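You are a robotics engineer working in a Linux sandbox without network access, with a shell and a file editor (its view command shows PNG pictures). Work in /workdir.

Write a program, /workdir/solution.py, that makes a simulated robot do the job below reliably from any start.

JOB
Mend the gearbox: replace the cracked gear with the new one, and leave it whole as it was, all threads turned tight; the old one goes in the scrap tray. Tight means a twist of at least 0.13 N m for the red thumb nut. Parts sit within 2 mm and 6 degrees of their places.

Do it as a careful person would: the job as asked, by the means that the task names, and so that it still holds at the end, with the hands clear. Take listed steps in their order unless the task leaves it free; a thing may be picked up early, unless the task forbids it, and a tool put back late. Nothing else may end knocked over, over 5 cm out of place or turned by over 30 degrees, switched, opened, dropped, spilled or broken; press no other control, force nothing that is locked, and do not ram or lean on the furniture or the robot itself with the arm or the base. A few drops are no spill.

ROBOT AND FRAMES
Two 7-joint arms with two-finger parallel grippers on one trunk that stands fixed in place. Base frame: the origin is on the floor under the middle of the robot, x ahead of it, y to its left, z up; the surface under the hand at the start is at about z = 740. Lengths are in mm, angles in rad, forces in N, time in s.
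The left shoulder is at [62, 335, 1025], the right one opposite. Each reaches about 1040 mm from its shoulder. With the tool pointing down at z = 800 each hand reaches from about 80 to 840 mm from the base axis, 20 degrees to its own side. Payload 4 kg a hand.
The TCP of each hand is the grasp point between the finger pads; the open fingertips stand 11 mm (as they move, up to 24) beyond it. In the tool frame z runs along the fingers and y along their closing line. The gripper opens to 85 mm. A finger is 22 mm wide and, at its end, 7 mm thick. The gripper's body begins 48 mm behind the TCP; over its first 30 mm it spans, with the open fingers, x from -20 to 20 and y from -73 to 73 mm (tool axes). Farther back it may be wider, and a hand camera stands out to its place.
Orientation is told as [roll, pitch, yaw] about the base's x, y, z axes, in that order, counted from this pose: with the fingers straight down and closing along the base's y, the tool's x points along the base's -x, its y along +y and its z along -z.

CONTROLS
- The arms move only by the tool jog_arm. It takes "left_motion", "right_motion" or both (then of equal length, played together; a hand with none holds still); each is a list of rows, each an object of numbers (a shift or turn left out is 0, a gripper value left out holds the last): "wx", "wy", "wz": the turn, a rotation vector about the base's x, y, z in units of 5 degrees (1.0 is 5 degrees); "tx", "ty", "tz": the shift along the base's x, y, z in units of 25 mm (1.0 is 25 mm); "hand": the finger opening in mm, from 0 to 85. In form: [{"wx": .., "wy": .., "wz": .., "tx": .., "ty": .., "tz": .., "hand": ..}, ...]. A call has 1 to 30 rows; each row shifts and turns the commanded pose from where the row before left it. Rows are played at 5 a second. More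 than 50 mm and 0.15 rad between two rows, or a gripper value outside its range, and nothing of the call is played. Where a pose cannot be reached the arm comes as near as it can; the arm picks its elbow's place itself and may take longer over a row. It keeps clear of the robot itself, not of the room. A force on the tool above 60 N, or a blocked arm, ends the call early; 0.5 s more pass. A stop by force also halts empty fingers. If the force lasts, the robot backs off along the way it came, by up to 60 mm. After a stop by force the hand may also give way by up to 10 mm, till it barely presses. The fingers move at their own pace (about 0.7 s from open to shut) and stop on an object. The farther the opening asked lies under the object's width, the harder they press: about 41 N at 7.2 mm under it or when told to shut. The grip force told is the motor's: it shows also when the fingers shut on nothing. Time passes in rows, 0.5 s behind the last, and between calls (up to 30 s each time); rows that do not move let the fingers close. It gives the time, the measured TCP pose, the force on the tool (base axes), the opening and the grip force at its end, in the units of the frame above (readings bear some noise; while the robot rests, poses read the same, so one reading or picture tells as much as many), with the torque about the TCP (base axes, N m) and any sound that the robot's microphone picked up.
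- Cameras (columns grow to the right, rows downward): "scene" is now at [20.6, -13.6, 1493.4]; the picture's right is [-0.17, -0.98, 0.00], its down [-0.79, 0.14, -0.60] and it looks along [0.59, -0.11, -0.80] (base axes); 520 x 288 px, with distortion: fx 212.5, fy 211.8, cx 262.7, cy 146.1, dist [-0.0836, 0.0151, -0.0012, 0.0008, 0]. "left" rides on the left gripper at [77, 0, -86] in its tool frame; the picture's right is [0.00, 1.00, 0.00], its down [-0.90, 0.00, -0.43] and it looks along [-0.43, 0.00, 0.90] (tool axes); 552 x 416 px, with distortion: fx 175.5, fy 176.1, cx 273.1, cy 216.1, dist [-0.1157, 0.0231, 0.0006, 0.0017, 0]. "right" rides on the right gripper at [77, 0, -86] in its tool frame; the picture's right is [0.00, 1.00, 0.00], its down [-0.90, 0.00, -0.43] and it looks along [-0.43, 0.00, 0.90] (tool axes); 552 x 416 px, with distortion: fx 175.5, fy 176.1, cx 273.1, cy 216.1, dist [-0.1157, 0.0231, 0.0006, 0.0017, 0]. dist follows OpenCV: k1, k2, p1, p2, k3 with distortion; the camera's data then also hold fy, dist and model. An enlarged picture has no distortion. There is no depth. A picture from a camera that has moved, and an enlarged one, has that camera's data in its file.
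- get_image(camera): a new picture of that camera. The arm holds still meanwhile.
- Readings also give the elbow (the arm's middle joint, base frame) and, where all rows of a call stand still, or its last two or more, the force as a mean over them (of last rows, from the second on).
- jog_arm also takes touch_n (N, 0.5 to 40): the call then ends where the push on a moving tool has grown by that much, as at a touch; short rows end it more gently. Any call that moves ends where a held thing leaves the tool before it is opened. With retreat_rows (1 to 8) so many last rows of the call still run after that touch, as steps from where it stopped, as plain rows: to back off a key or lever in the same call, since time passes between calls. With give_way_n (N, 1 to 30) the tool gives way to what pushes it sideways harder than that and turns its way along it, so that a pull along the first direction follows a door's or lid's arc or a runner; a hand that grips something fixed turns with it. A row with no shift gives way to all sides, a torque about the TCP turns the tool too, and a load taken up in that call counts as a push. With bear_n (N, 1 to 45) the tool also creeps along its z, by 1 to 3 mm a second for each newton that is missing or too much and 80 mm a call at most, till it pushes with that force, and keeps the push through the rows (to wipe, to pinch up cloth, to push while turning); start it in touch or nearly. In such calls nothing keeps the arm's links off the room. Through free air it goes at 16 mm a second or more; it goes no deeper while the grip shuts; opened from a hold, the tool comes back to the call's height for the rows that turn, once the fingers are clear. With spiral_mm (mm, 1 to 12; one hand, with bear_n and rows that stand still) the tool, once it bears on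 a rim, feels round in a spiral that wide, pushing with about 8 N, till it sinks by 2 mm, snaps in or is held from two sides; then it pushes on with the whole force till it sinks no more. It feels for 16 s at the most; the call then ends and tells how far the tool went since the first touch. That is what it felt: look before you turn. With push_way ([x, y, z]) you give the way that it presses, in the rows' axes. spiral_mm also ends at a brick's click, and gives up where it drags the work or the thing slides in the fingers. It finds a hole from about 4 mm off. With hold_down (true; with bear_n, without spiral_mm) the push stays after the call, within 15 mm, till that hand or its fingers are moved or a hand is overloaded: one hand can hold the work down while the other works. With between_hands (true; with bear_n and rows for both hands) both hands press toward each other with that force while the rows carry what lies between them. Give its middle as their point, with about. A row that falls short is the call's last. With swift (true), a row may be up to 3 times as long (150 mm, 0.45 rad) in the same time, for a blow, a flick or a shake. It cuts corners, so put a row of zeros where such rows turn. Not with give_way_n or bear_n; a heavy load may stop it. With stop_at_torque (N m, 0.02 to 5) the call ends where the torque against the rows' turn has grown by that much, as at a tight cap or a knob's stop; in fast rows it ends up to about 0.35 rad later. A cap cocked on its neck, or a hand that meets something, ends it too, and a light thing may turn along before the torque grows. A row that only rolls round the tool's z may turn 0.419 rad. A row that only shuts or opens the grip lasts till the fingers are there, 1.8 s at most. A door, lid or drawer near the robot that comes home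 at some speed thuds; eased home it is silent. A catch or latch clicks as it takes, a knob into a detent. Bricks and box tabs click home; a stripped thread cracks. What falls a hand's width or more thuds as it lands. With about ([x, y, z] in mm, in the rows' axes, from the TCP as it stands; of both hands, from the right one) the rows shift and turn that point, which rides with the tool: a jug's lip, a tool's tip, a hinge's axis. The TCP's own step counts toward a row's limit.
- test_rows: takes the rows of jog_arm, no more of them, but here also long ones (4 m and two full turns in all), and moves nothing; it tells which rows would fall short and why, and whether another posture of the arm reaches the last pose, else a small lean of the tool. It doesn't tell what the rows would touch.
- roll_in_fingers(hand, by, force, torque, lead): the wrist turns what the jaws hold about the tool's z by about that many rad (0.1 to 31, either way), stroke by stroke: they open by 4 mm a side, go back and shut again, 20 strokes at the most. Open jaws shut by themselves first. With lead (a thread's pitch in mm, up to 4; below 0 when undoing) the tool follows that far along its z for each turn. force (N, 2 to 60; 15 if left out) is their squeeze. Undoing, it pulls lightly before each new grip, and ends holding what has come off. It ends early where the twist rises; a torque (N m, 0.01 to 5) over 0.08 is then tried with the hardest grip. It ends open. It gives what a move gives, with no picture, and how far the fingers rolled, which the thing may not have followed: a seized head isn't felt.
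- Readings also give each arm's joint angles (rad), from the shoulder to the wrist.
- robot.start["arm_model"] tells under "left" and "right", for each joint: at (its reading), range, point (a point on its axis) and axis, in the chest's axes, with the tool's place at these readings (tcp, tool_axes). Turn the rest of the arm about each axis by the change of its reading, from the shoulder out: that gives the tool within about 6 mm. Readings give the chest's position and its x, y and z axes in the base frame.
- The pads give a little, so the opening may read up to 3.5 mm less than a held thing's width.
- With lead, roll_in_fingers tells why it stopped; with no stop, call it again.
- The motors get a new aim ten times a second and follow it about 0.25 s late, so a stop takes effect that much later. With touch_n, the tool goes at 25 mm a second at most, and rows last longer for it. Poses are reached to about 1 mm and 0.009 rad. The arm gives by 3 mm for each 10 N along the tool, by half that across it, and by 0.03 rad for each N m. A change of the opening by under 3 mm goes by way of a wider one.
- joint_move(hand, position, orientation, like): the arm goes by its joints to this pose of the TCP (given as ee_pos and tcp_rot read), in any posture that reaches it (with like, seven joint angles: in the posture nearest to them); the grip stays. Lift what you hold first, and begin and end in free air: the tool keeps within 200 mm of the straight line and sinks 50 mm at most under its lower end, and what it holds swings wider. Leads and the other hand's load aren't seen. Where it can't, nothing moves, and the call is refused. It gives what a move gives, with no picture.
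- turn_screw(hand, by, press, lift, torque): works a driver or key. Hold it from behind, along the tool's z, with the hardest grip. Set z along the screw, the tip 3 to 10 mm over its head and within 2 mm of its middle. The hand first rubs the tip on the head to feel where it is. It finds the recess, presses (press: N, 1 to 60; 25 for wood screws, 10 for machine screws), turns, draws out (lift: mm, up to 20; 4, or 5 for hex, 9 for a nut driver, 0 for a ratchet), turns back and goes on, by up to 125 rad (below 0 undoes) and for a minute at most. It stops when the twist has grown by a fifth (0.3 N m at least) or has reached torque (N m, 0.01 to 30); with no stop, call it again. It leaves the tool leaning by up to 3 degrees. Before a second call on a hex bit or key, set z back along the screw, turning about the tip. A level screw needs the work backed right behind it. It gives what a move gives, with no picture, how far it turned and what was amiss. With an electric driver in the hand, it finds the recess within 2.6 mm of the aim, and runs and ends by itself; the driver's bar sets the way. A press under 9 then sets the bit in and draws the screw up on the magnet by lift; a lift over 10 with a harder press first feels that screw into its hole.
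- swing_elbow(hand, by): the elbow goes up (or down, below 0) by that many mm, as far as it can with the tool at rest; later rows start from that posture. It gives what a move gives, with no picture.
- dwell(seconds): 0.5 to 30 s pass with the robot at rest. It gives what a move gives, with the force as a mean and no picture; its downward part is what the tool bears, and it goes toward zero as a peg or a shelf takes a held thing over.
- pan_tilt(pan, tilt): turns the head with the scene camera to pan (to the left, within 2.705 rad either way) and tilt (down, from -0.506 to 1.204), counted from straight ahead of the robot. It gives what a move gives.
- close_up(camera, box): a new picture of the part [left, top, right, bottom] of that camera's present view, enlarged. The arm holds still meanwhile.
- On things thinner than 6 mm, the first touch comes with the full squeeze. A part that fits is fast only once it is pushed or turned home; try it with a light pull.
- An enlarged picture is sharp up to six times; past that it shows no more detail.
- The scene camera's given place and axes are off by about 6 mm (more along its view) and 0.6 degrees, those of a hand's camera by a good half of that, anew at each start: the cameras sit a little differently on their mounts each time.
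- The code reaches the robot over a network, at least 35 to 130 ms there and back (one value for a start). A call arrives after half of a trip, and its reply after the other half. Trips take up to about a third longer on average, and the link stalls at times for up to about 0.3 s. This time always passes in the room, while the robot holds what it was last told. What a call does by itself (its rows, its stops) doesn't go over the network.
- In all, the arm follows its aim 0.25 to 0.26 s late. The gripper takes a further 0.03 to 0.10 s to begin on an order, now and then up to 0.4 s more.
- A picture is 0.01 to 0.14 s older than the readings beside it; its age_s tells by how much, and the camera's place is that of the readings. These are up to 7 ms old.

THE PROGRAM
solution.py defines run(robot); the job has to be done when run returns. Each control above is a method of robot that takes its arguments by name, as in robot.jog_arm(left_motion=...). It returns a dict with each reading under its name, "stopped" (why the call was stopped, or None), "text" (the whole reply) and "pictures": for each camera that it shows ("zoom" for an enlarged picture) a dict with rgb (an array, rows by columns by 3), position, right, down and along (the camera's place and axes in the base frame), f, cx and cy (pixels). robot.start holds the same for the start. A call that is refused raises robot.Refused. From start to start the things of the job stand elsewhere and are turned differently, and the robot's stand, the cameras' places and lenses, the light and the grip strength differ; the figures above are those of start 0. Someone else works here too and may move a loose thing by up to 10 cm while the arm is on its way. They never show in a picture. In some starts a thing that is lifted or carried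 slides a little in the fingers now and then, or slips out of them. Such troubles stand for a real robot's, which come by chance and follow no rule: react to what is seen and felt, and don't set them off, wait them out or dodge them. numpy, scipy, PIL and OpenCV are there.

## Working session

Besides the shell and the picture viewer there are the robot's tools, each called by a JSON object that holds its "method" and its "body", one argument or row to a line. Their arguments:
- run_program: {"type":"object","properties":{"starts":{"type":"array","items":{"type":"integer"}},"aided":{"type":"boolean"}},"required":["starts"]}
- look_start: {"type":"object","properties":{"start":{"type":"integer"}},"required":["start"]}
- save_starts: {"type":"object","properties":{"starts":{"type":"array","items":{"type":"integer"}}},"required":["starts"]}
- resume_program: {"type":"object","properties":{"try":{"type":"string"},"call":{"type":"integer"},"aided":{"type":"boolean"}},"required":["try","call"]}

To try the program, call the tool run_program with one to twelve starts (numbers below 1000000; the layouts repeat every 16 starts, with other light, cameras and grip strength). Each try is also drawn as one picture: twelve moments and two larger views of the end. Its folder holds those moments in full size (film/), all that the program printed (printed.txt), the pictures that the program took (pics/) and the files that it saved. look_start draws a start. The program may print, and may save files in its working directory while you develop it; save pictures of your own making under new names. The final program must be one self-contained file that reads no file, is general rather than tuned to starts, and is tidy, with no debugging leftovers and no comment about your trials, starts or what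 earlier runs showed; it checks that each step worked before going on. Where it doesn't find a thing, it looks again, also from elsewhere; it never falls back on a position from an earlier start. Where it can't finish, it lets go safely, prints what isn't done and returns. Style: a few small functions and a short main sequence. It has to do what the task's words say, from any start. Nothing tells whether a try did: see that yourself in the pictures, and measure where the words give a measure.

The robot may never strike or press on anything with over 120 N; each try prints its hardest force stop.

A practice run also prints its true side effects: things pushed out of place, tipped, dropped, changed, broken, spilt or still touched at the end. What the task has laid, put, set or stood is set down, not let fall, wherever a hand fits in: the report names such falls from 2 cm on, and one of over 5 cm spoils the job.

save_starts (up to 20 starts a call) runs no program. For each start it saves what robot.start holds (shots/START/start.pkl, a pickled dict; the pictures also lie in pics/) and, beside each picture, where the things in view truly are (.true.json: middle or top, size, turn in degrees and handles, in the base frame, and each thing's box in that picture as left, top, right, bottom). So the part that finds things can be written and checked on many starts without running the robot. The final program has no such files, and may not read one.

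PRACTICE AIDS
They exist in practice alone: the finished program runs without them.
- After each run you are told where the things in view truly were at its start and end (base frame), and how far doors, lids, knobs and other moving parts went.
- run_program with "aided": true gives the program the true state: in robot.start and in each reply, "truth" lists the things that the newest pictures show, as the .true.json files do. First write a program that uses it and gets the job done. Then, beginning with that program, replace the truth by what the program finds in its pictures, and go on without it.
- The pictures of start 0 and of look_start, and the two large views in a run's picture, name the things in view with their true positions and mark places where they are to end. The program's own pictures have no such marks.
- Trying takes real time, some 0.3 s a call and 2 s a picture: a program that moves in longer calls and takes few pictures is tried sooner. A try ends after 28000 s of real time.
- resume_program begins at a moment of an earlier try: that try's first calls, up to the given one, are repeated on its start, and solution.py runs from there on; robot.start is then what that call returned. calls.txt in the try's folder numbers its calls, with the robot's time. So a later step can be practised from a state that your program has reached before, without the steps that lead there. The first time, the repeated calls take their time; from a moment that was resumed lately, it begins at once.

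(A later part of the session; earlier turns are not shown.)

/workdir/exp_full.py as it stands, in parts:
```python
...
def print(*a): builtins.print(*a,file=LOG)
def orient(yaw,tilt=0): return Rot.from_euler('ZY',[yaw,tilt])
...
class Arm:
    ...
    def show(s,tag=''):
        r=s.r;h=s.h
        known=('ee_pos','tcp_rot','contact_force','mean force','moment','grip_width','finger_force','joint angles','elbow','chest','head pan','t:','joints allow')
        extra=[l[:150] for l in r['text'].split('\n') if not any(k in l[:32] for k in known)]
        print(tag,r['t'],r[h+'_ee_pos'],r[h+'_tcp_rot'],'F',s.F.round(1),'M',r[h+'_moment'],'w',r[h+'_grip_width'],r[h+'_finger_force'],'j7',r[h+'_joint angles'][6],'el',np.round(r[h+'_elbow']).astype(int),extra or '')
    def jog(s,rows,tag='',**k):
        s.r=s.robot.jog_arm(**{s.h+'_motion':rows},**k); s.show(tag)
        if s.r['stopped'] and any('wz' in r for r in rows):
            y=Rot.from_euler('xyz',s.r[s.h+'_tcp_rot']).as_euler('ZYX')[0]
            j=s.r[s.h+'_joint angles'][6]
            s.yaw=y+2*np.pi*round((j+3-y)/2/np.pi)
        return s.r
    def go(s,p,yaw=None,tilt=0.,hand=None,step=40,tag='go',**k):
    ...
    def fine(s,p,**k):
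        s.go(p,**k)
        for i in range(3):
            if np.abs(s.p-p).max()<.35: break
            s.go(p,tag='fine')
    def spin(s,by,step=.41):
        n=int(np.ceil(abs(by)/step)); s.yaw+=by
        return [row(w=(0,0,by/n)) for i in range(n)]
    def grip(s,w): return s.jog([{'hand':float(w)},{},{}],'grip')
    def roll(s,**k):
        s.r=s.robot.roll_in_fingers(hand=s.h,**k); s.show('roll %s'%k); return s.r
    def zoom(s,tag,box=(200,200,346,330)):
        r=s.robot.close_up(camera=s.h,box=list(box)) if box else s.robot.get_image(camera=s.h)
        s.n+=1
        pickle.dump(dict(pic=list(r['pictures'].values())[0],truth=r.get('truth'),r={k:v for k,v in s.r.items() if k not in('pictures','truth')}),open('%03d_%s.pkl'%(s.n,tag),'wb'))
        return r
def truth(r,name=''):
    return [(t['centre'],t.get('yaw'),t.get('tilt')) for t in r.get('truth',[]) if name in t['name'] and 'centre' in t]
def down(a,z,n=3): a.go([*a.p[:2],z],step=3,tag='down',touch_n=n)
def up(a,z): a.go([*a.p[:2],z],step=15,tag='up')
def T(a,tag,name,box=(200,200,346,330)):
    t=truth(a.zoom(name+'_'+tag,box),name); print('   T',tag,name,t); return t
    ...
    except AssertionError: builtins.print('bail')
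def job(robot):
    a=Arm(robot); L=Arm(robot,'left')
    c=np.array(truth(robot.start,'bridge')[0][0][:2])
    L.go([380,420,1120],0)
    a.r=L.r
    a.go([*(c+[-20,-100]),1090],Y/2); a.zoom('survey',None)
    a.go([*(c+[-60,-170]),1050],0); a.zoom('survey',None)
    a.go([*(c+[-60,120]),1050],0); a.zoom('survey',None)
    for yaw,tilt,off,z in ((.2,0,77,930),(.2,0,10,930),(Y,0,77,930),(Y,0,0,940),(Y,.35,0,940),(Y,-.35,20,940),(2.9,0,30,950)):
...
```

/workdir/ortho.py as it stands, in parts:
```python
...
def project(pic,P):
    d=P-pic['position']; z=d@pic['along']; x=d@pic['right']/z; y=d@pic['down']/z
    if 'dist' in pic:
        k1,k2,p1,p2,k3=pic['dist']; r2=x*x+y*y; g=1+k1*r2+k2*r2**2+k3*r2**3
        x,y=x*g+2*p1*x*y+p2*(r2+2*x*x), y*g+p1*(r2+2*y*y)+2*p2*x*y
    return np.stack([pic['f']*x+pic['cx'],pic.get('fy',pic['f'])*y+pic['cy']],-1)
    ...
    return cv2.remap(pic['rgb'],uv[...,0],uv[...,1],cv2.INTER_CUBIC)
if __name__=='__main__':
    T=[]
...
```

View /workdir/m1.png

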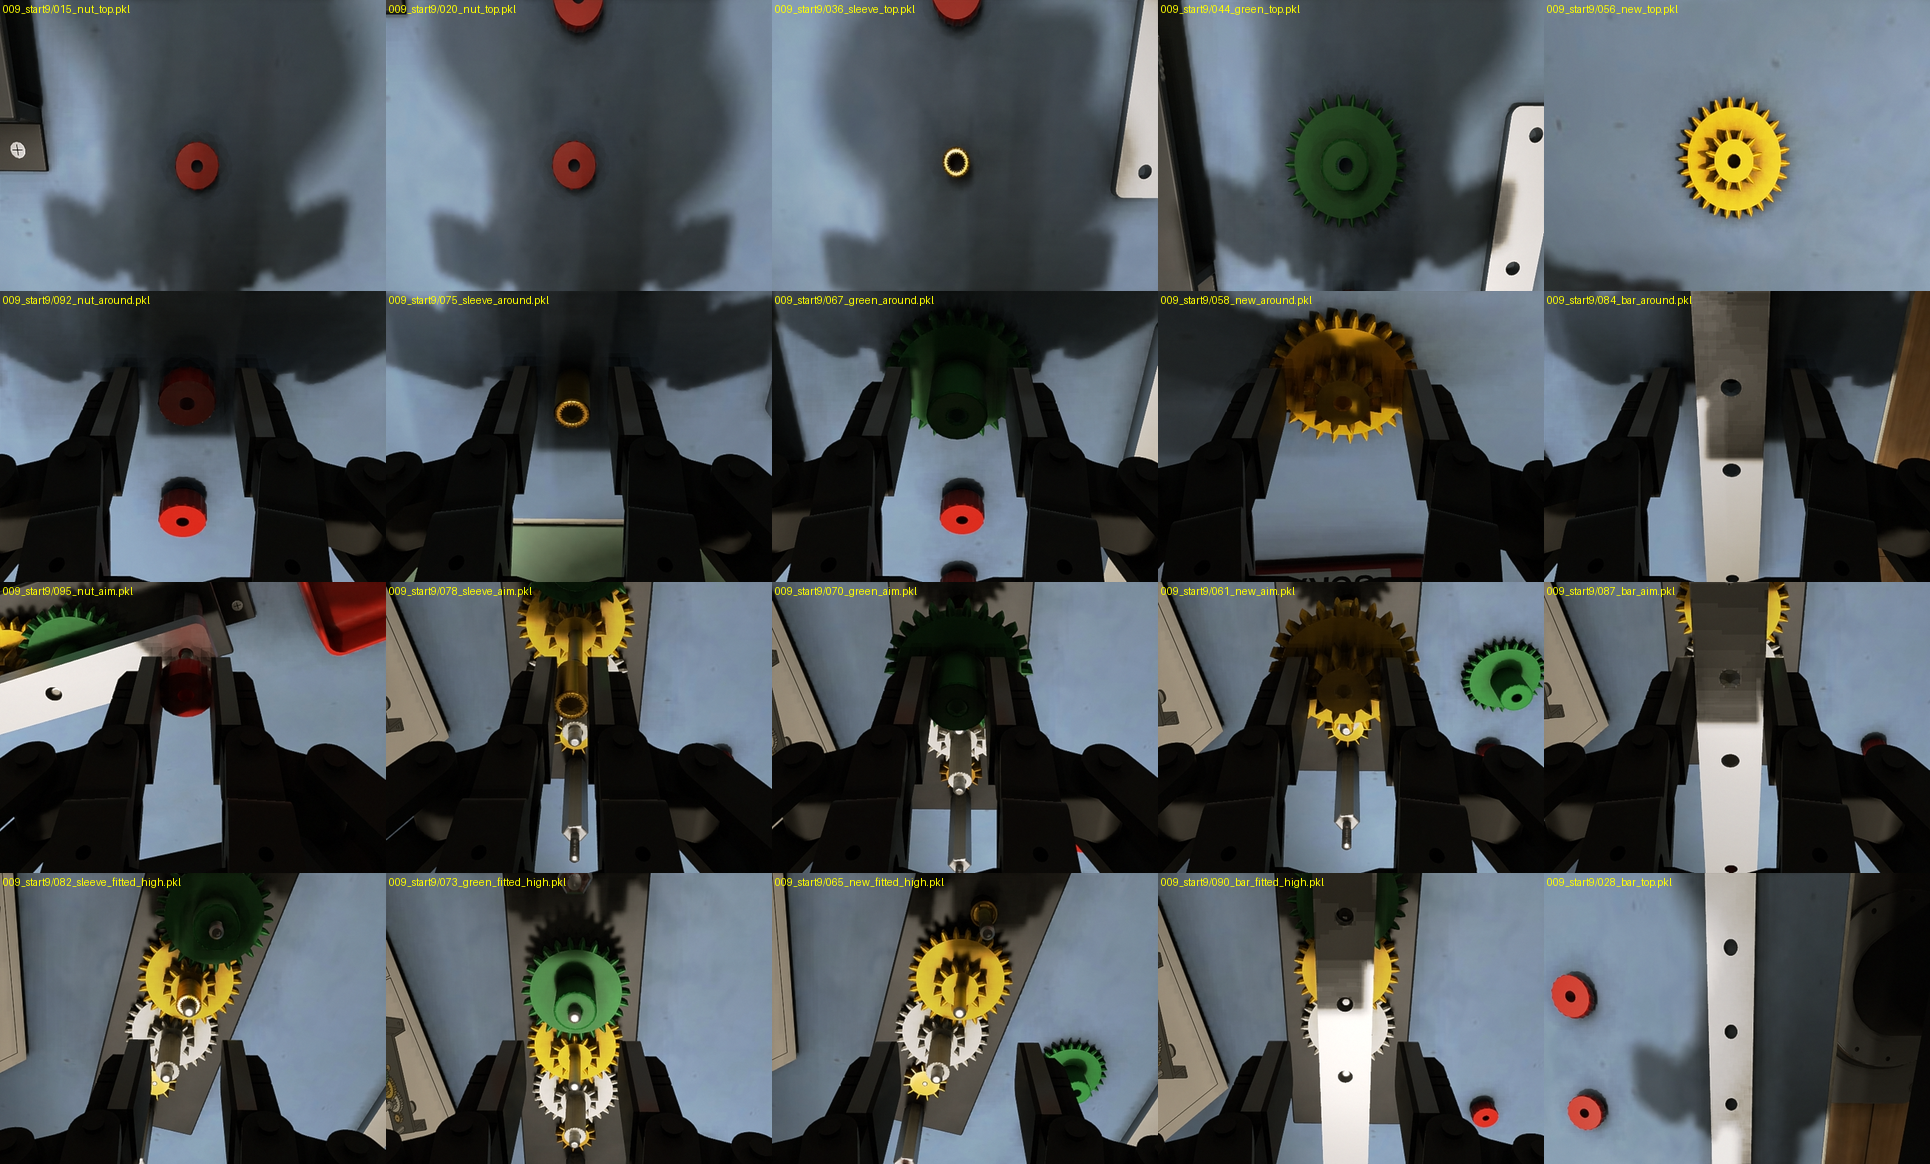

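```bash
cd /workdir; cat > vis.py <<'E'
import numpy as np, cv2, pickle, glob
from scipy.spatial.transform import Rotation as Rot
from scipy.optimize import least_squares
from functools import cached_property
class View:
    def __init__(s,pic,mount=np.zeros(6)):
        s.pic=pic; s.rgb=pic['rgb']
        R=np.stack([pic['right'],pic['down'],pic['along']],1)
        s.p=pic['position']+R@mount[:3]; s.R=R@Rot.from_rotvec(mount[3:6]).as_matrix()
        s.f=np.array([pic['f'],pic.get('fy',pic['f'])])*(1+(mount[6] if len(mount)>6 else 0)); s.c=np.array([pic['cx'],pic['cy']])
    def project(s,P):
        q=(P-s.p)@s.R; n=q[...,:2]/q[...,2:]
        if 'dist' in s.pic:
            r2=(n*n).sum(-1,keepdims=True); k=s.pic['dist']; n=n*(1+k[0]*r2+k[1]*r2**2)
        return n*s.f+s.c
    def plan(s,c,half,z,res):
        g=np.arange(-half,half+res/2,res)
        X,Y=np.meshgrid(c[0]-g,c[1]-g,indexing='ij')
        uv=s.project(np.stack([X,Y,np.full_like(X,z)],-1)).astype(np.float32)
        return cv2.remap(s.rgb,uv[...,0],uv[...,1],cv2.INTER_CUBIC)
    @cached_property
    def edges(s):
        im=cv2.GaussianBlur(np.log(s.rgb.astype(np.float32)+12),(0,0),1.0)
        gx,gy=cv2.Sobel(im,-1,1,0,scale=1/8),cv2.Sobel(im,-1,0,1,scale=1/8)
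        top=cv2.dilate((gx*gx+gy*gy).sum(2),np.ones((5,5)))+.02**2
        return np.dstack([(gx*gx-gy*gy).sum(2)/top,(2*gx*gy).sum(2)/top])
    def agree(s,P,T):
        uv=s.project(P); t=s.project(P+.1*T)-uv
        sh=uv.shape[:-1]; m=uv.reshape(-1,sh[-1],2).astype(np.float32)
        e=np.concatenate([cv2.remap(s.edges,m[i:i+30000],None,cv2.INTER_LINEAR) for i in range(0,len(m),30000)]).reshape(*sh,2)
        a,b=t[...,0],t[...,1]
        return (e[...,0]*(b*b-a*a)-e[...,1]*2*a*b)/(a*a+b*b+1e-12)
def ring(r,z=0,x=0,y=0,n=40):
    a=np.arange(n)*2*np.pi/n; c,s_=np.cos(a),np.sin(a)
    return np.stack([np.stack([x+r*c,y+r*s_,z+0*a],1),np.stack([-s_,c,0*a],1)])
def slide(v,model,at,span,step=.5):
    at=np.array(at,float)
    for span,step in ((span,step),(step,step/8)):
        g=np.arange(-span,span+step/2,step); d=np.stack([*np.meshgrid(g,g),np.zeros((len(g),)*2)],-1).reshape(-1,3)+at
        sc=v.agree(model[0]+d[:,None],model[1]).mean(1); at=d[sc.argmax()]
    return at,sc.max()
def load(f): return pickle.load(open(f,'rb'))
def tr(d,name): return [np.array(t['centre']) for t in d['truth'] if name in t['name'] and 'centre' in t]
def calib(run,verbose=True,nf=6):
    ds=[load(f) for f in sorted(glob.glob(run+'/*cal.pkl'))]
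    c=tr(ds[0],'bridge')[0]
    F=np.array([[0,-102,842],[0,-42.5,830],[0,-4.2,830],[0,34.1,830],[0,102,842.]])
    rad=[2.9,3.3,3.3,3.3,2.9]
    obs=[]
    for d in ds:
        v=View(d['pic'])
        M=np.concatenate([ring(r,p[2],p[0],p[1]) for r,p in zip(rad,F)]+[ring(9.8,p[2],p[0],p[1]) for p in F[[0,4]]],1)
        at,sc=slide(v,M,[*c[:2],0],10)
        o=[]
        for k,(r,p) in enumerate(zip(rad,F)):
            q,s=slide(v,ring(r),at+p,1.5,.25)
            rs=np.arange(2,4.5,.05); best=rs[np.argmax([v.agree(ring(x)[0]+q,ring(x)[1]).mean() for x in rs])]
            o.append((round(s,2),round(best,2)))
            if s>.5: obs.append((d['pic'],k,v.project(q)))
        if verbose: print((at[:2]-c[:2]).round(1),round(sc,2),[tuple(map(float,x)) for x in o])
    def res(x):
        P=x[7:].reshape(5,3)
        return np.concatenate([View(pic,x[:nf]).project(P[k])-uv for pic,k,uv in obs]+[x[:3]/30,x[3:7]/.05])
    r=least_squares(res,np.r_[np.zeros(7),(F+[*c[:2],0]).ravel()],loss='soft_l1',f_scale=.3,x_scale='jac')
    if verbose:
        print(r.x[:3].round(2),np.degrees(r.x[3:6]).round(2),r.x[6].round(4),'rms',np.sqrt(np.mean(r.fun**2)).round(2)); print((r.x[7:].reshape(5,3)-[*c[:2],0]).round(2).tolist())
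    return r.x[:nf]
if __name__=='__main__':
    for r in ['runs/009_start0','runs/009_start2','runs/009_start9']: calib(r)
    for r in ['runs/008_start5']: calib(r); calib(r,nf=7)
E
python3 vis.py
```

```text
[3.2 5.9] 0.39 [(0.51, 2.3), (0.64, 3.45), (0.81, 3.4), (0.72, 3.45), (0.34, 2.0)]
[2.4 5.8] 0.39 [(0.57, 2.2), (0.53, 3.3), (0.54, 2.8), (0.53, 3.35), (0.42, 2.0)]
[-5.8  4. ] 0.27 [(0.0, 2.0), (0.65, 3.4), (0.4, 3.7), (0.57, 2.85), (0.39, 2.0)]
[-5.6  3.2] 0.36 [(0.33, 2.6), (0.59, 2.6), (0.59, 3.6), (0.54, 3.3), (0.52, 2.15)]
[-5.8  2.2] 0.26 [(0.14, 2.2), (0.39, 3.25), (0.7, 3.25), (0.59, 3.6), (0.0, 2.0)]
[-5.6  5. ] 0.47 [(0.51, 2.65), (0.69, 3.4), (0.53, 3.5), (0.51, 3.3), (0.55, 2.55)]
[-5.6 -4.3] 0.42 [(0.55, 2.1), (0.55, 3.5), (0.52, 3.55), (0.56, 3.7), (0.41, 2.0)]
[-5.83 -0.7  -5.48] [ 0.58  0.14 -0.08] -0.0 rms 0.15
[[0.16, -102.51, 843.54], [-0.05, -42.99, 830.86], [-0.26, -4.67, 831.31], [-0.5, 33.77, 830.93], [-0.59, 99.76, 844.39]]
[ 0.1 -0.2] 0.3 [(0.66, 2.5), (0.65, 3.5), (0.7, 3.55), (0.71, 3.55), (0.08, 4.45)]
[ 1.8 -0.5] 0.26 [(0.68, 2.35), (0.48, 3.5), (0.61, 3.4), (0.33, 3.9), (0.19, 3.1)]
[-0.8 -0.5] 0.25 [(0.0, 2.0), (0.62, 3.55), (0.47, 3.7), (0.68, 3.0), (0.16, 3.65)]
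[-1.   0.4] 0.32 [(0.46, 2.85), (0.63, 3.45), (0.54, 3.65), (0.13, 4.45), (0.21, 3.25)]
[-0.8  2.2] 0.27 [(0.37, 2.9), (0.37, 3.15), (0.76, 3.15), (0.56, 3.7), (0.0, 2.0)]
[-0.8 -0.2] 0.23 [(0.16, 2.8), (0.77, 3.45), (0.55, 3.65), (0.36, 3.85), (0.24, 3.75)]
[-1.6 -2.9] 0.25 [(0.69, 2.45), (0.48, 3.6), (0.53, 3.65), (0.33, 4.0), (0.17, 3.55)]
[ 0.08 -2.86  4.18] [-0.14 -0.28 -0.08] 0.0 rms 0.09
[[-0.15, -102.15, 841.76], [-0.02, -42.63, 829.48], [-0.01, -4.6, 830.57], [-0.07, 32.51, 834.4], [0.0, 102.0, 842.0]]
[ 2.2 -2.2] 0.47 [(0.56, 2.35), (0.63, 3.35), (0.73, 3.45), (0.76, 3.45), (0.48, 2.2)]
[ 2.2 -2.5] 0.41 [(0.59, 2.25), (0.5, 3.4), (0.41, 3.4), (0.52, 3.55), (0.55, 2.15)]
[2.4 1.1] 0.34 [(0.0, 2.0), (0.66, 3.5), (0.48, 2.0), (0.71, 3.25), (0.52, 2.0)]
[3.1 1.3] 0.46 [(0.4, 2.8), (0.67, 3.3), (0.6, 3.5), (0.49, 3.35), (0.57, 2.15)]
[2.6 1.4] 0.23 [(0.34, 2.9), (0.33, 2.85), (0.42, 3.05), (0.58, 3.6), (0.0, 2.0)]
[2.5 2.1] 0.43 [(0.3, 2.65), (0.74, 3.4), (0.56, 3.55), (0.46, 3.3), (0.55, 2.45)]
[-0.9  2.6] 0.47 [(0.6, 2.35), (0.47, 3.65), (0.55, 3.55), (0.55, 3.65), (0.48, 2.1)]
[ 2.61  0.87 -2.25] [ 0.47  0.09 -0.5 ] -0.0 rms 0.13
[[0.4, -102.12, 843.12], [0.34, -42.78, 830.64], [0.19, -4.64, 831.14], [0.0, 33.49, 831.19], [0.02, 101.98, 843.03]]
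[-2.7 -2.3] 0.47 [(0.56, 2.5), (0.66, 3.45), (0.74, 3.35), (0.61, 3.5), (0.37, 2.0)]
[-3.1 -2.3] 0.48 [(0.64, 2.35), (0.48, 3.4), (0.62, 3.05), (0.52, 3.45), (0.44, 2.0)]
[ 1.2 -3. ] 0.26 [(0.0, 2.0), (0.46, 3.5), (0.34, 3.25), (0.4, 3.55), (0.43, 2.0)]
[ 0.9 -2.8] 0.52 [(0.42, 2.8), (0.61, 3.55), (0.56, 3.65), (0.5, 3.45), (0.57, 2.0)]
[ 1.1 -2.4] 0.26 [(0.32, 3.0), (0.32, 3.3), (0.53, 3.65), (0.52, 3.6), (0.0, 2.0)]
[ 1.1 -3.6] 0.43 [(0.0, 2.0), (0.7, 3.4), (0.6, 3.45), (0.5, 3.35), (0.56, 2.2)]
[3.4 1.4] 0.44 [(0.64, 2.3), (0.54, 3.5), (0.43, 3.75), (0.58, 3.55), (0.4, 2.0)]
[0.87 2.29 2.01] [-0.12  0.24 -0.15] -0.0 rms 0.23
[[0.31, -102.34, 841.22], [-0.23, -42.29, 828.48], [-0.41, -4.22, 830.0], [-0.6, 34.49, 829.87], [-1.21, 103.97, 840.94]]
[-2.7 -2.3] 0.47 [(0.56, 2.5), (0.66, 3.45), (0.74, 3.35), (0.61, 3.5), (0.37, 2.0)]
[-3.1 -2.3] 0.48 [(0.64, 2.35), (0.48, 3.4), (0.62, 3.05), (0.52, 3.45), (0.44, 2.0)]
[ 1.2 -3. ] 0.26 [(0.0, 2.0), (0.46, 3.5), (0.34, 3.25), (0.4, 3.55), (0.43, 2.0)]
[ 0.9 -2.8] 0.52 [(0.42, 2.8), (0.61, 3.55), (0.56, 3.65), (0.5, 3.45), (0.57, 2.0)]
[ 1.1 -2.4] 0.26 [(0.32, 3.0), (0.32, 3.3), (0.53, 3.65), (0.52, 3.6), (0.0, 2.0)]
[ 1.1 -3.6] 0.43 [(0.0, 2.0), (0.7, 3.4), (0.6, 3.45), (0.5, 3.35), (0.56, 2.2)]
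[3.4 1.4] 0.44 [(0.64, 2.3), (0.54, 3.5), (0.43, 3.75), (0.58, 3.55), (0.4, 2.0)]
[0.8  2.   1.43] [-0.19  0.26 -0.13] 0.0038 rms 0.23
[[0.26, -102.32, 841.13], [-0.26, -42.28, 828.32], [-0.42, -4.21, 829.95], [-0.61, 34.45, 829.89], [-1.22, 103.62, 841.23]]
```

```bash
cd /workdir; cat > t1.py <<'E'
from vis import *
rows=[]
for run in ['runs/009_start2','runs/009_start9']:
    m=calib(run,False)
    ds=[load(f) for f in sorted(glob.glob(run+'/*cal.pkl'))]; c=tr(ds[0],'bridge')[0]
    for y,z in ((-102,842),(-4.5,830),(102,842)):
        rows.append(np.hstack([View(d['pic'],m).plan(c[:2]+[0,y],14,z,.15) for d in ds]))
cv2.imwrite('m1.png',np.vstack(rows)[...,::-1])
E
python3 t1.py
```

```text
(no output)
```

View /workdir/m1.png

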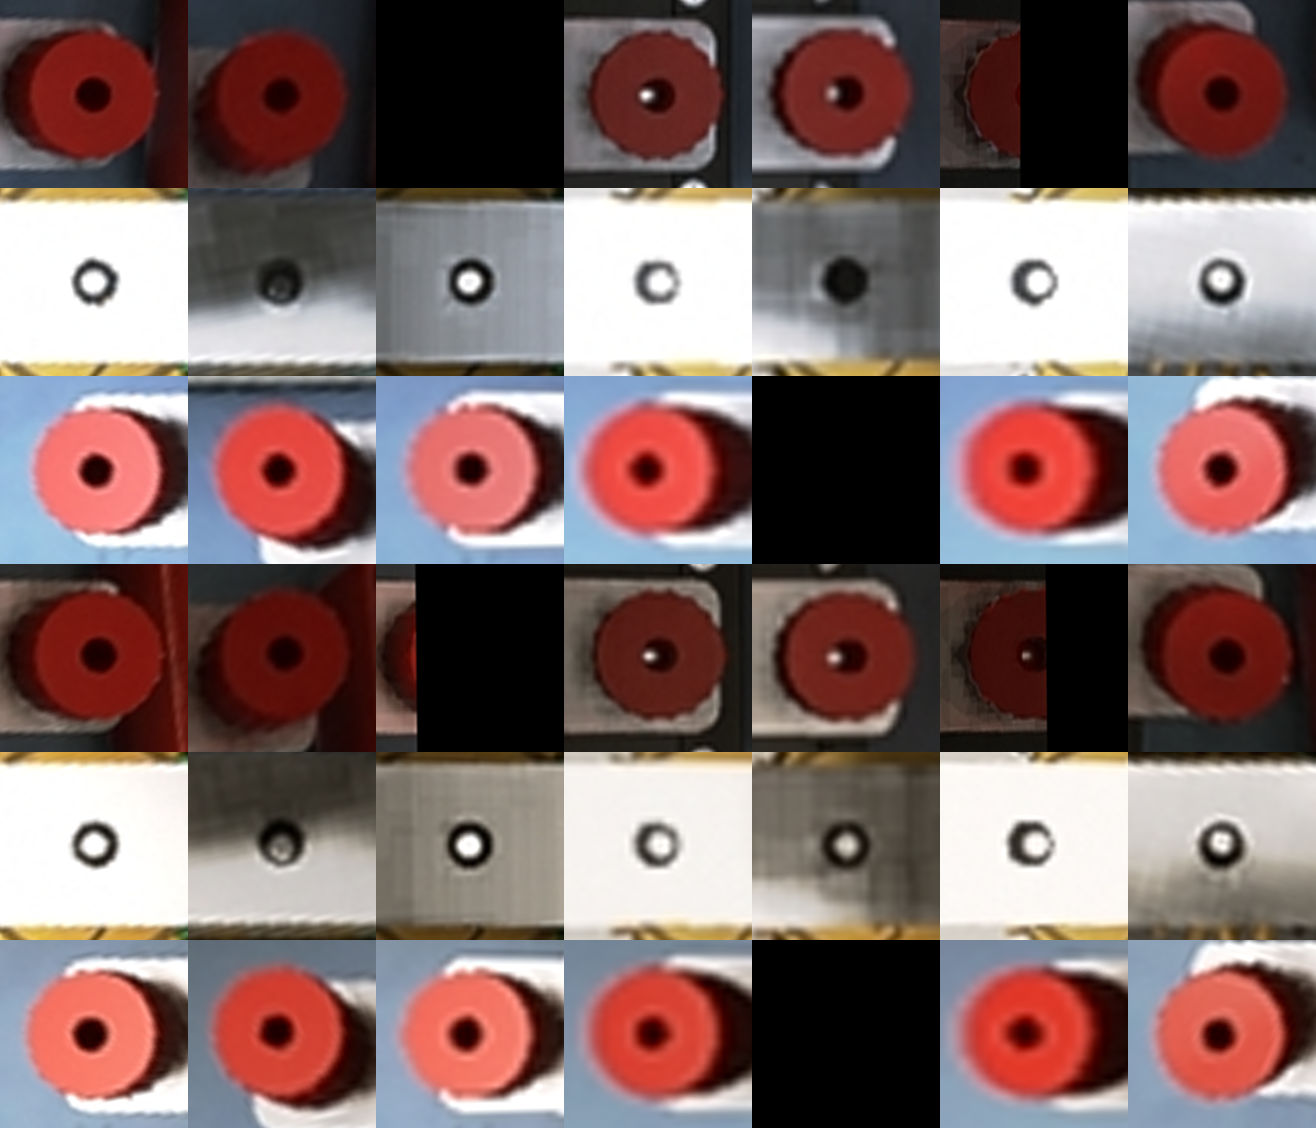

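```bash
cd /workdir; python3 - <<'E'
s=open('exp_full.py').read()
s=s[:s.index('def job(robot)')]
s=s.replace("s.r=s.robot.roll_in_fingers(hand=s.h,**k); s.show('roll %s'%k); return s.r","""s.r=s.robot.roll_in_fingers(hand=s.h,**k); s.show('roll %s'%k)
        y=s.r['right_tcp_rot'][2]; s.yaw=y+2*np.pi*round((s.r['right_joint angles'][6]+3-y)/2/np.pi)""")
s+='''
R0=np.diag([-1.,1,-1])
def box_at(a,P,rad):
    Rt=Rot.from_euler('xyz',a.r['right_tcp_rot']).as_matrix()@R0
    q=Rt.T@(np.array(P)-a.p)-[77,0,-86]
    q=np.array([q[1],q@[-.902,0,-.431],q@[-.431,0,.902]]); n=q[:2]/q[2]; r2=n@n
    uv=n*(1-.1157*r2+.0231*r2*r2)*175.5+[273,216]; h=max(35,rad*175.5/q[2])
    return [int(x) for x in (uv[0]-h*1.33,max(0,uv[1]-h),uv[0]+h*1.33,uv[1]+h)]
def view(a,P,yaw,tilt,off,h,rad,tag):
    a.go(np.array(P)-orient(yaw,tilt).as_matrix()@R0@[off,0,h],yaw,tilt)
    return a.zoom(tag,box_at(a,P,rad))
def job(robot):
    a=Arm(robot); L=Arm(robot,'left')
    c=np.array(truth(robot.start,'bridge')[0][0][:2])
    L.go([380,420,1120],0)
    a.r=L.r
    a.go([420,-250,1060],.2); a.zoom('survey',None); a.zoom('surveyz',(110,30,440,280))
    a.go([420,20,1060],.2); a.zoom('survey',None);  a.zoom('surveyz',(110,30,440,280))
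    for yaw,tilt,off,h in ((.3,0,40,170),(.3,0,77,65),(.3,0,0,65),(Y,0,77,65),(Y,0,0,65),(Y,.4,40,80),(Y,-.4,40,80),(2.8,0,40,70)):
        view(a,[*(c+[0,-4]),830],yaw,tilt,off,h,55,'cal')
    view(a,[*(c+[0,-102]),842],Y,0,60,50,25,'nutR')
    view(a,[*(c+[0,102]),842],Y,0,60,50,25,'nutL')
    xy=c+[0,102]
    a.go([*xy,900],Y,hand=30); a.fine([*xy,856]); a.grip(0)
    a.jog(a.spin(.5)); 
    for t in (.25,.35,.5):
        a.roll(by=2.,lead=1.,force=30,torque=t); T(a,'x','nut')
    up(a,900)
    a.go([420,-150,1060],.2); new=np.array(truth(a.zoom('survey',None),'new')[0][0])
    for i in range(8):
        t=truth(view(a,new,.2,0,70,110,80,'new_top'),'new')
        print('AT',t)
        if not t or t[0][2]>3: break
        new=np.array(t[0][0])
        a.go([*new[:2],800],hand=42); t=T(a,'near','new',MID)
        if np.abs(np.subtract(t[0][0],new)).max()>1.5: print('MOVED',np.subtract(t[0][0],new)); up(a,880); continue
        down(a,773.5)
        if a.r['stopped']: print('BUMP'); up(a,880); continue
        a.grip(0)
        def rel(tag):
            t=T(a,tag,'new'); print('REL',i,tag,a.w,(np.array(t[0][0])-a.p+[0,0,24.5]).round(0) if t else None,t and t[0][1:],a.r['stopped'])
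            return a.w>20 and a.r['right_finger_force']>5 and not a.r['stopped']
        rel('held'); up(a,890)
        to=c+[-130,100+80*(i%2)]
        if rel('lifted'):
            a.go([*to,890])
            if rel('carried'):
                a.go([*to,790]); rel('lowered'); down(a,770); a.grip(42); new=np.array([*to,749]); up(a,880); continue
        a.grip(42); up(a,900); a.go([420,-150,1060],.2); t=truth(a.zoom('lost',None),'new'); print('LOST',t)
        if not t: break
        new=np.array(t[0][0])
'''
open('solution.py','w').write(s); open('exp_slip.py','w').write(s)
E
```

```text
(no output)
```

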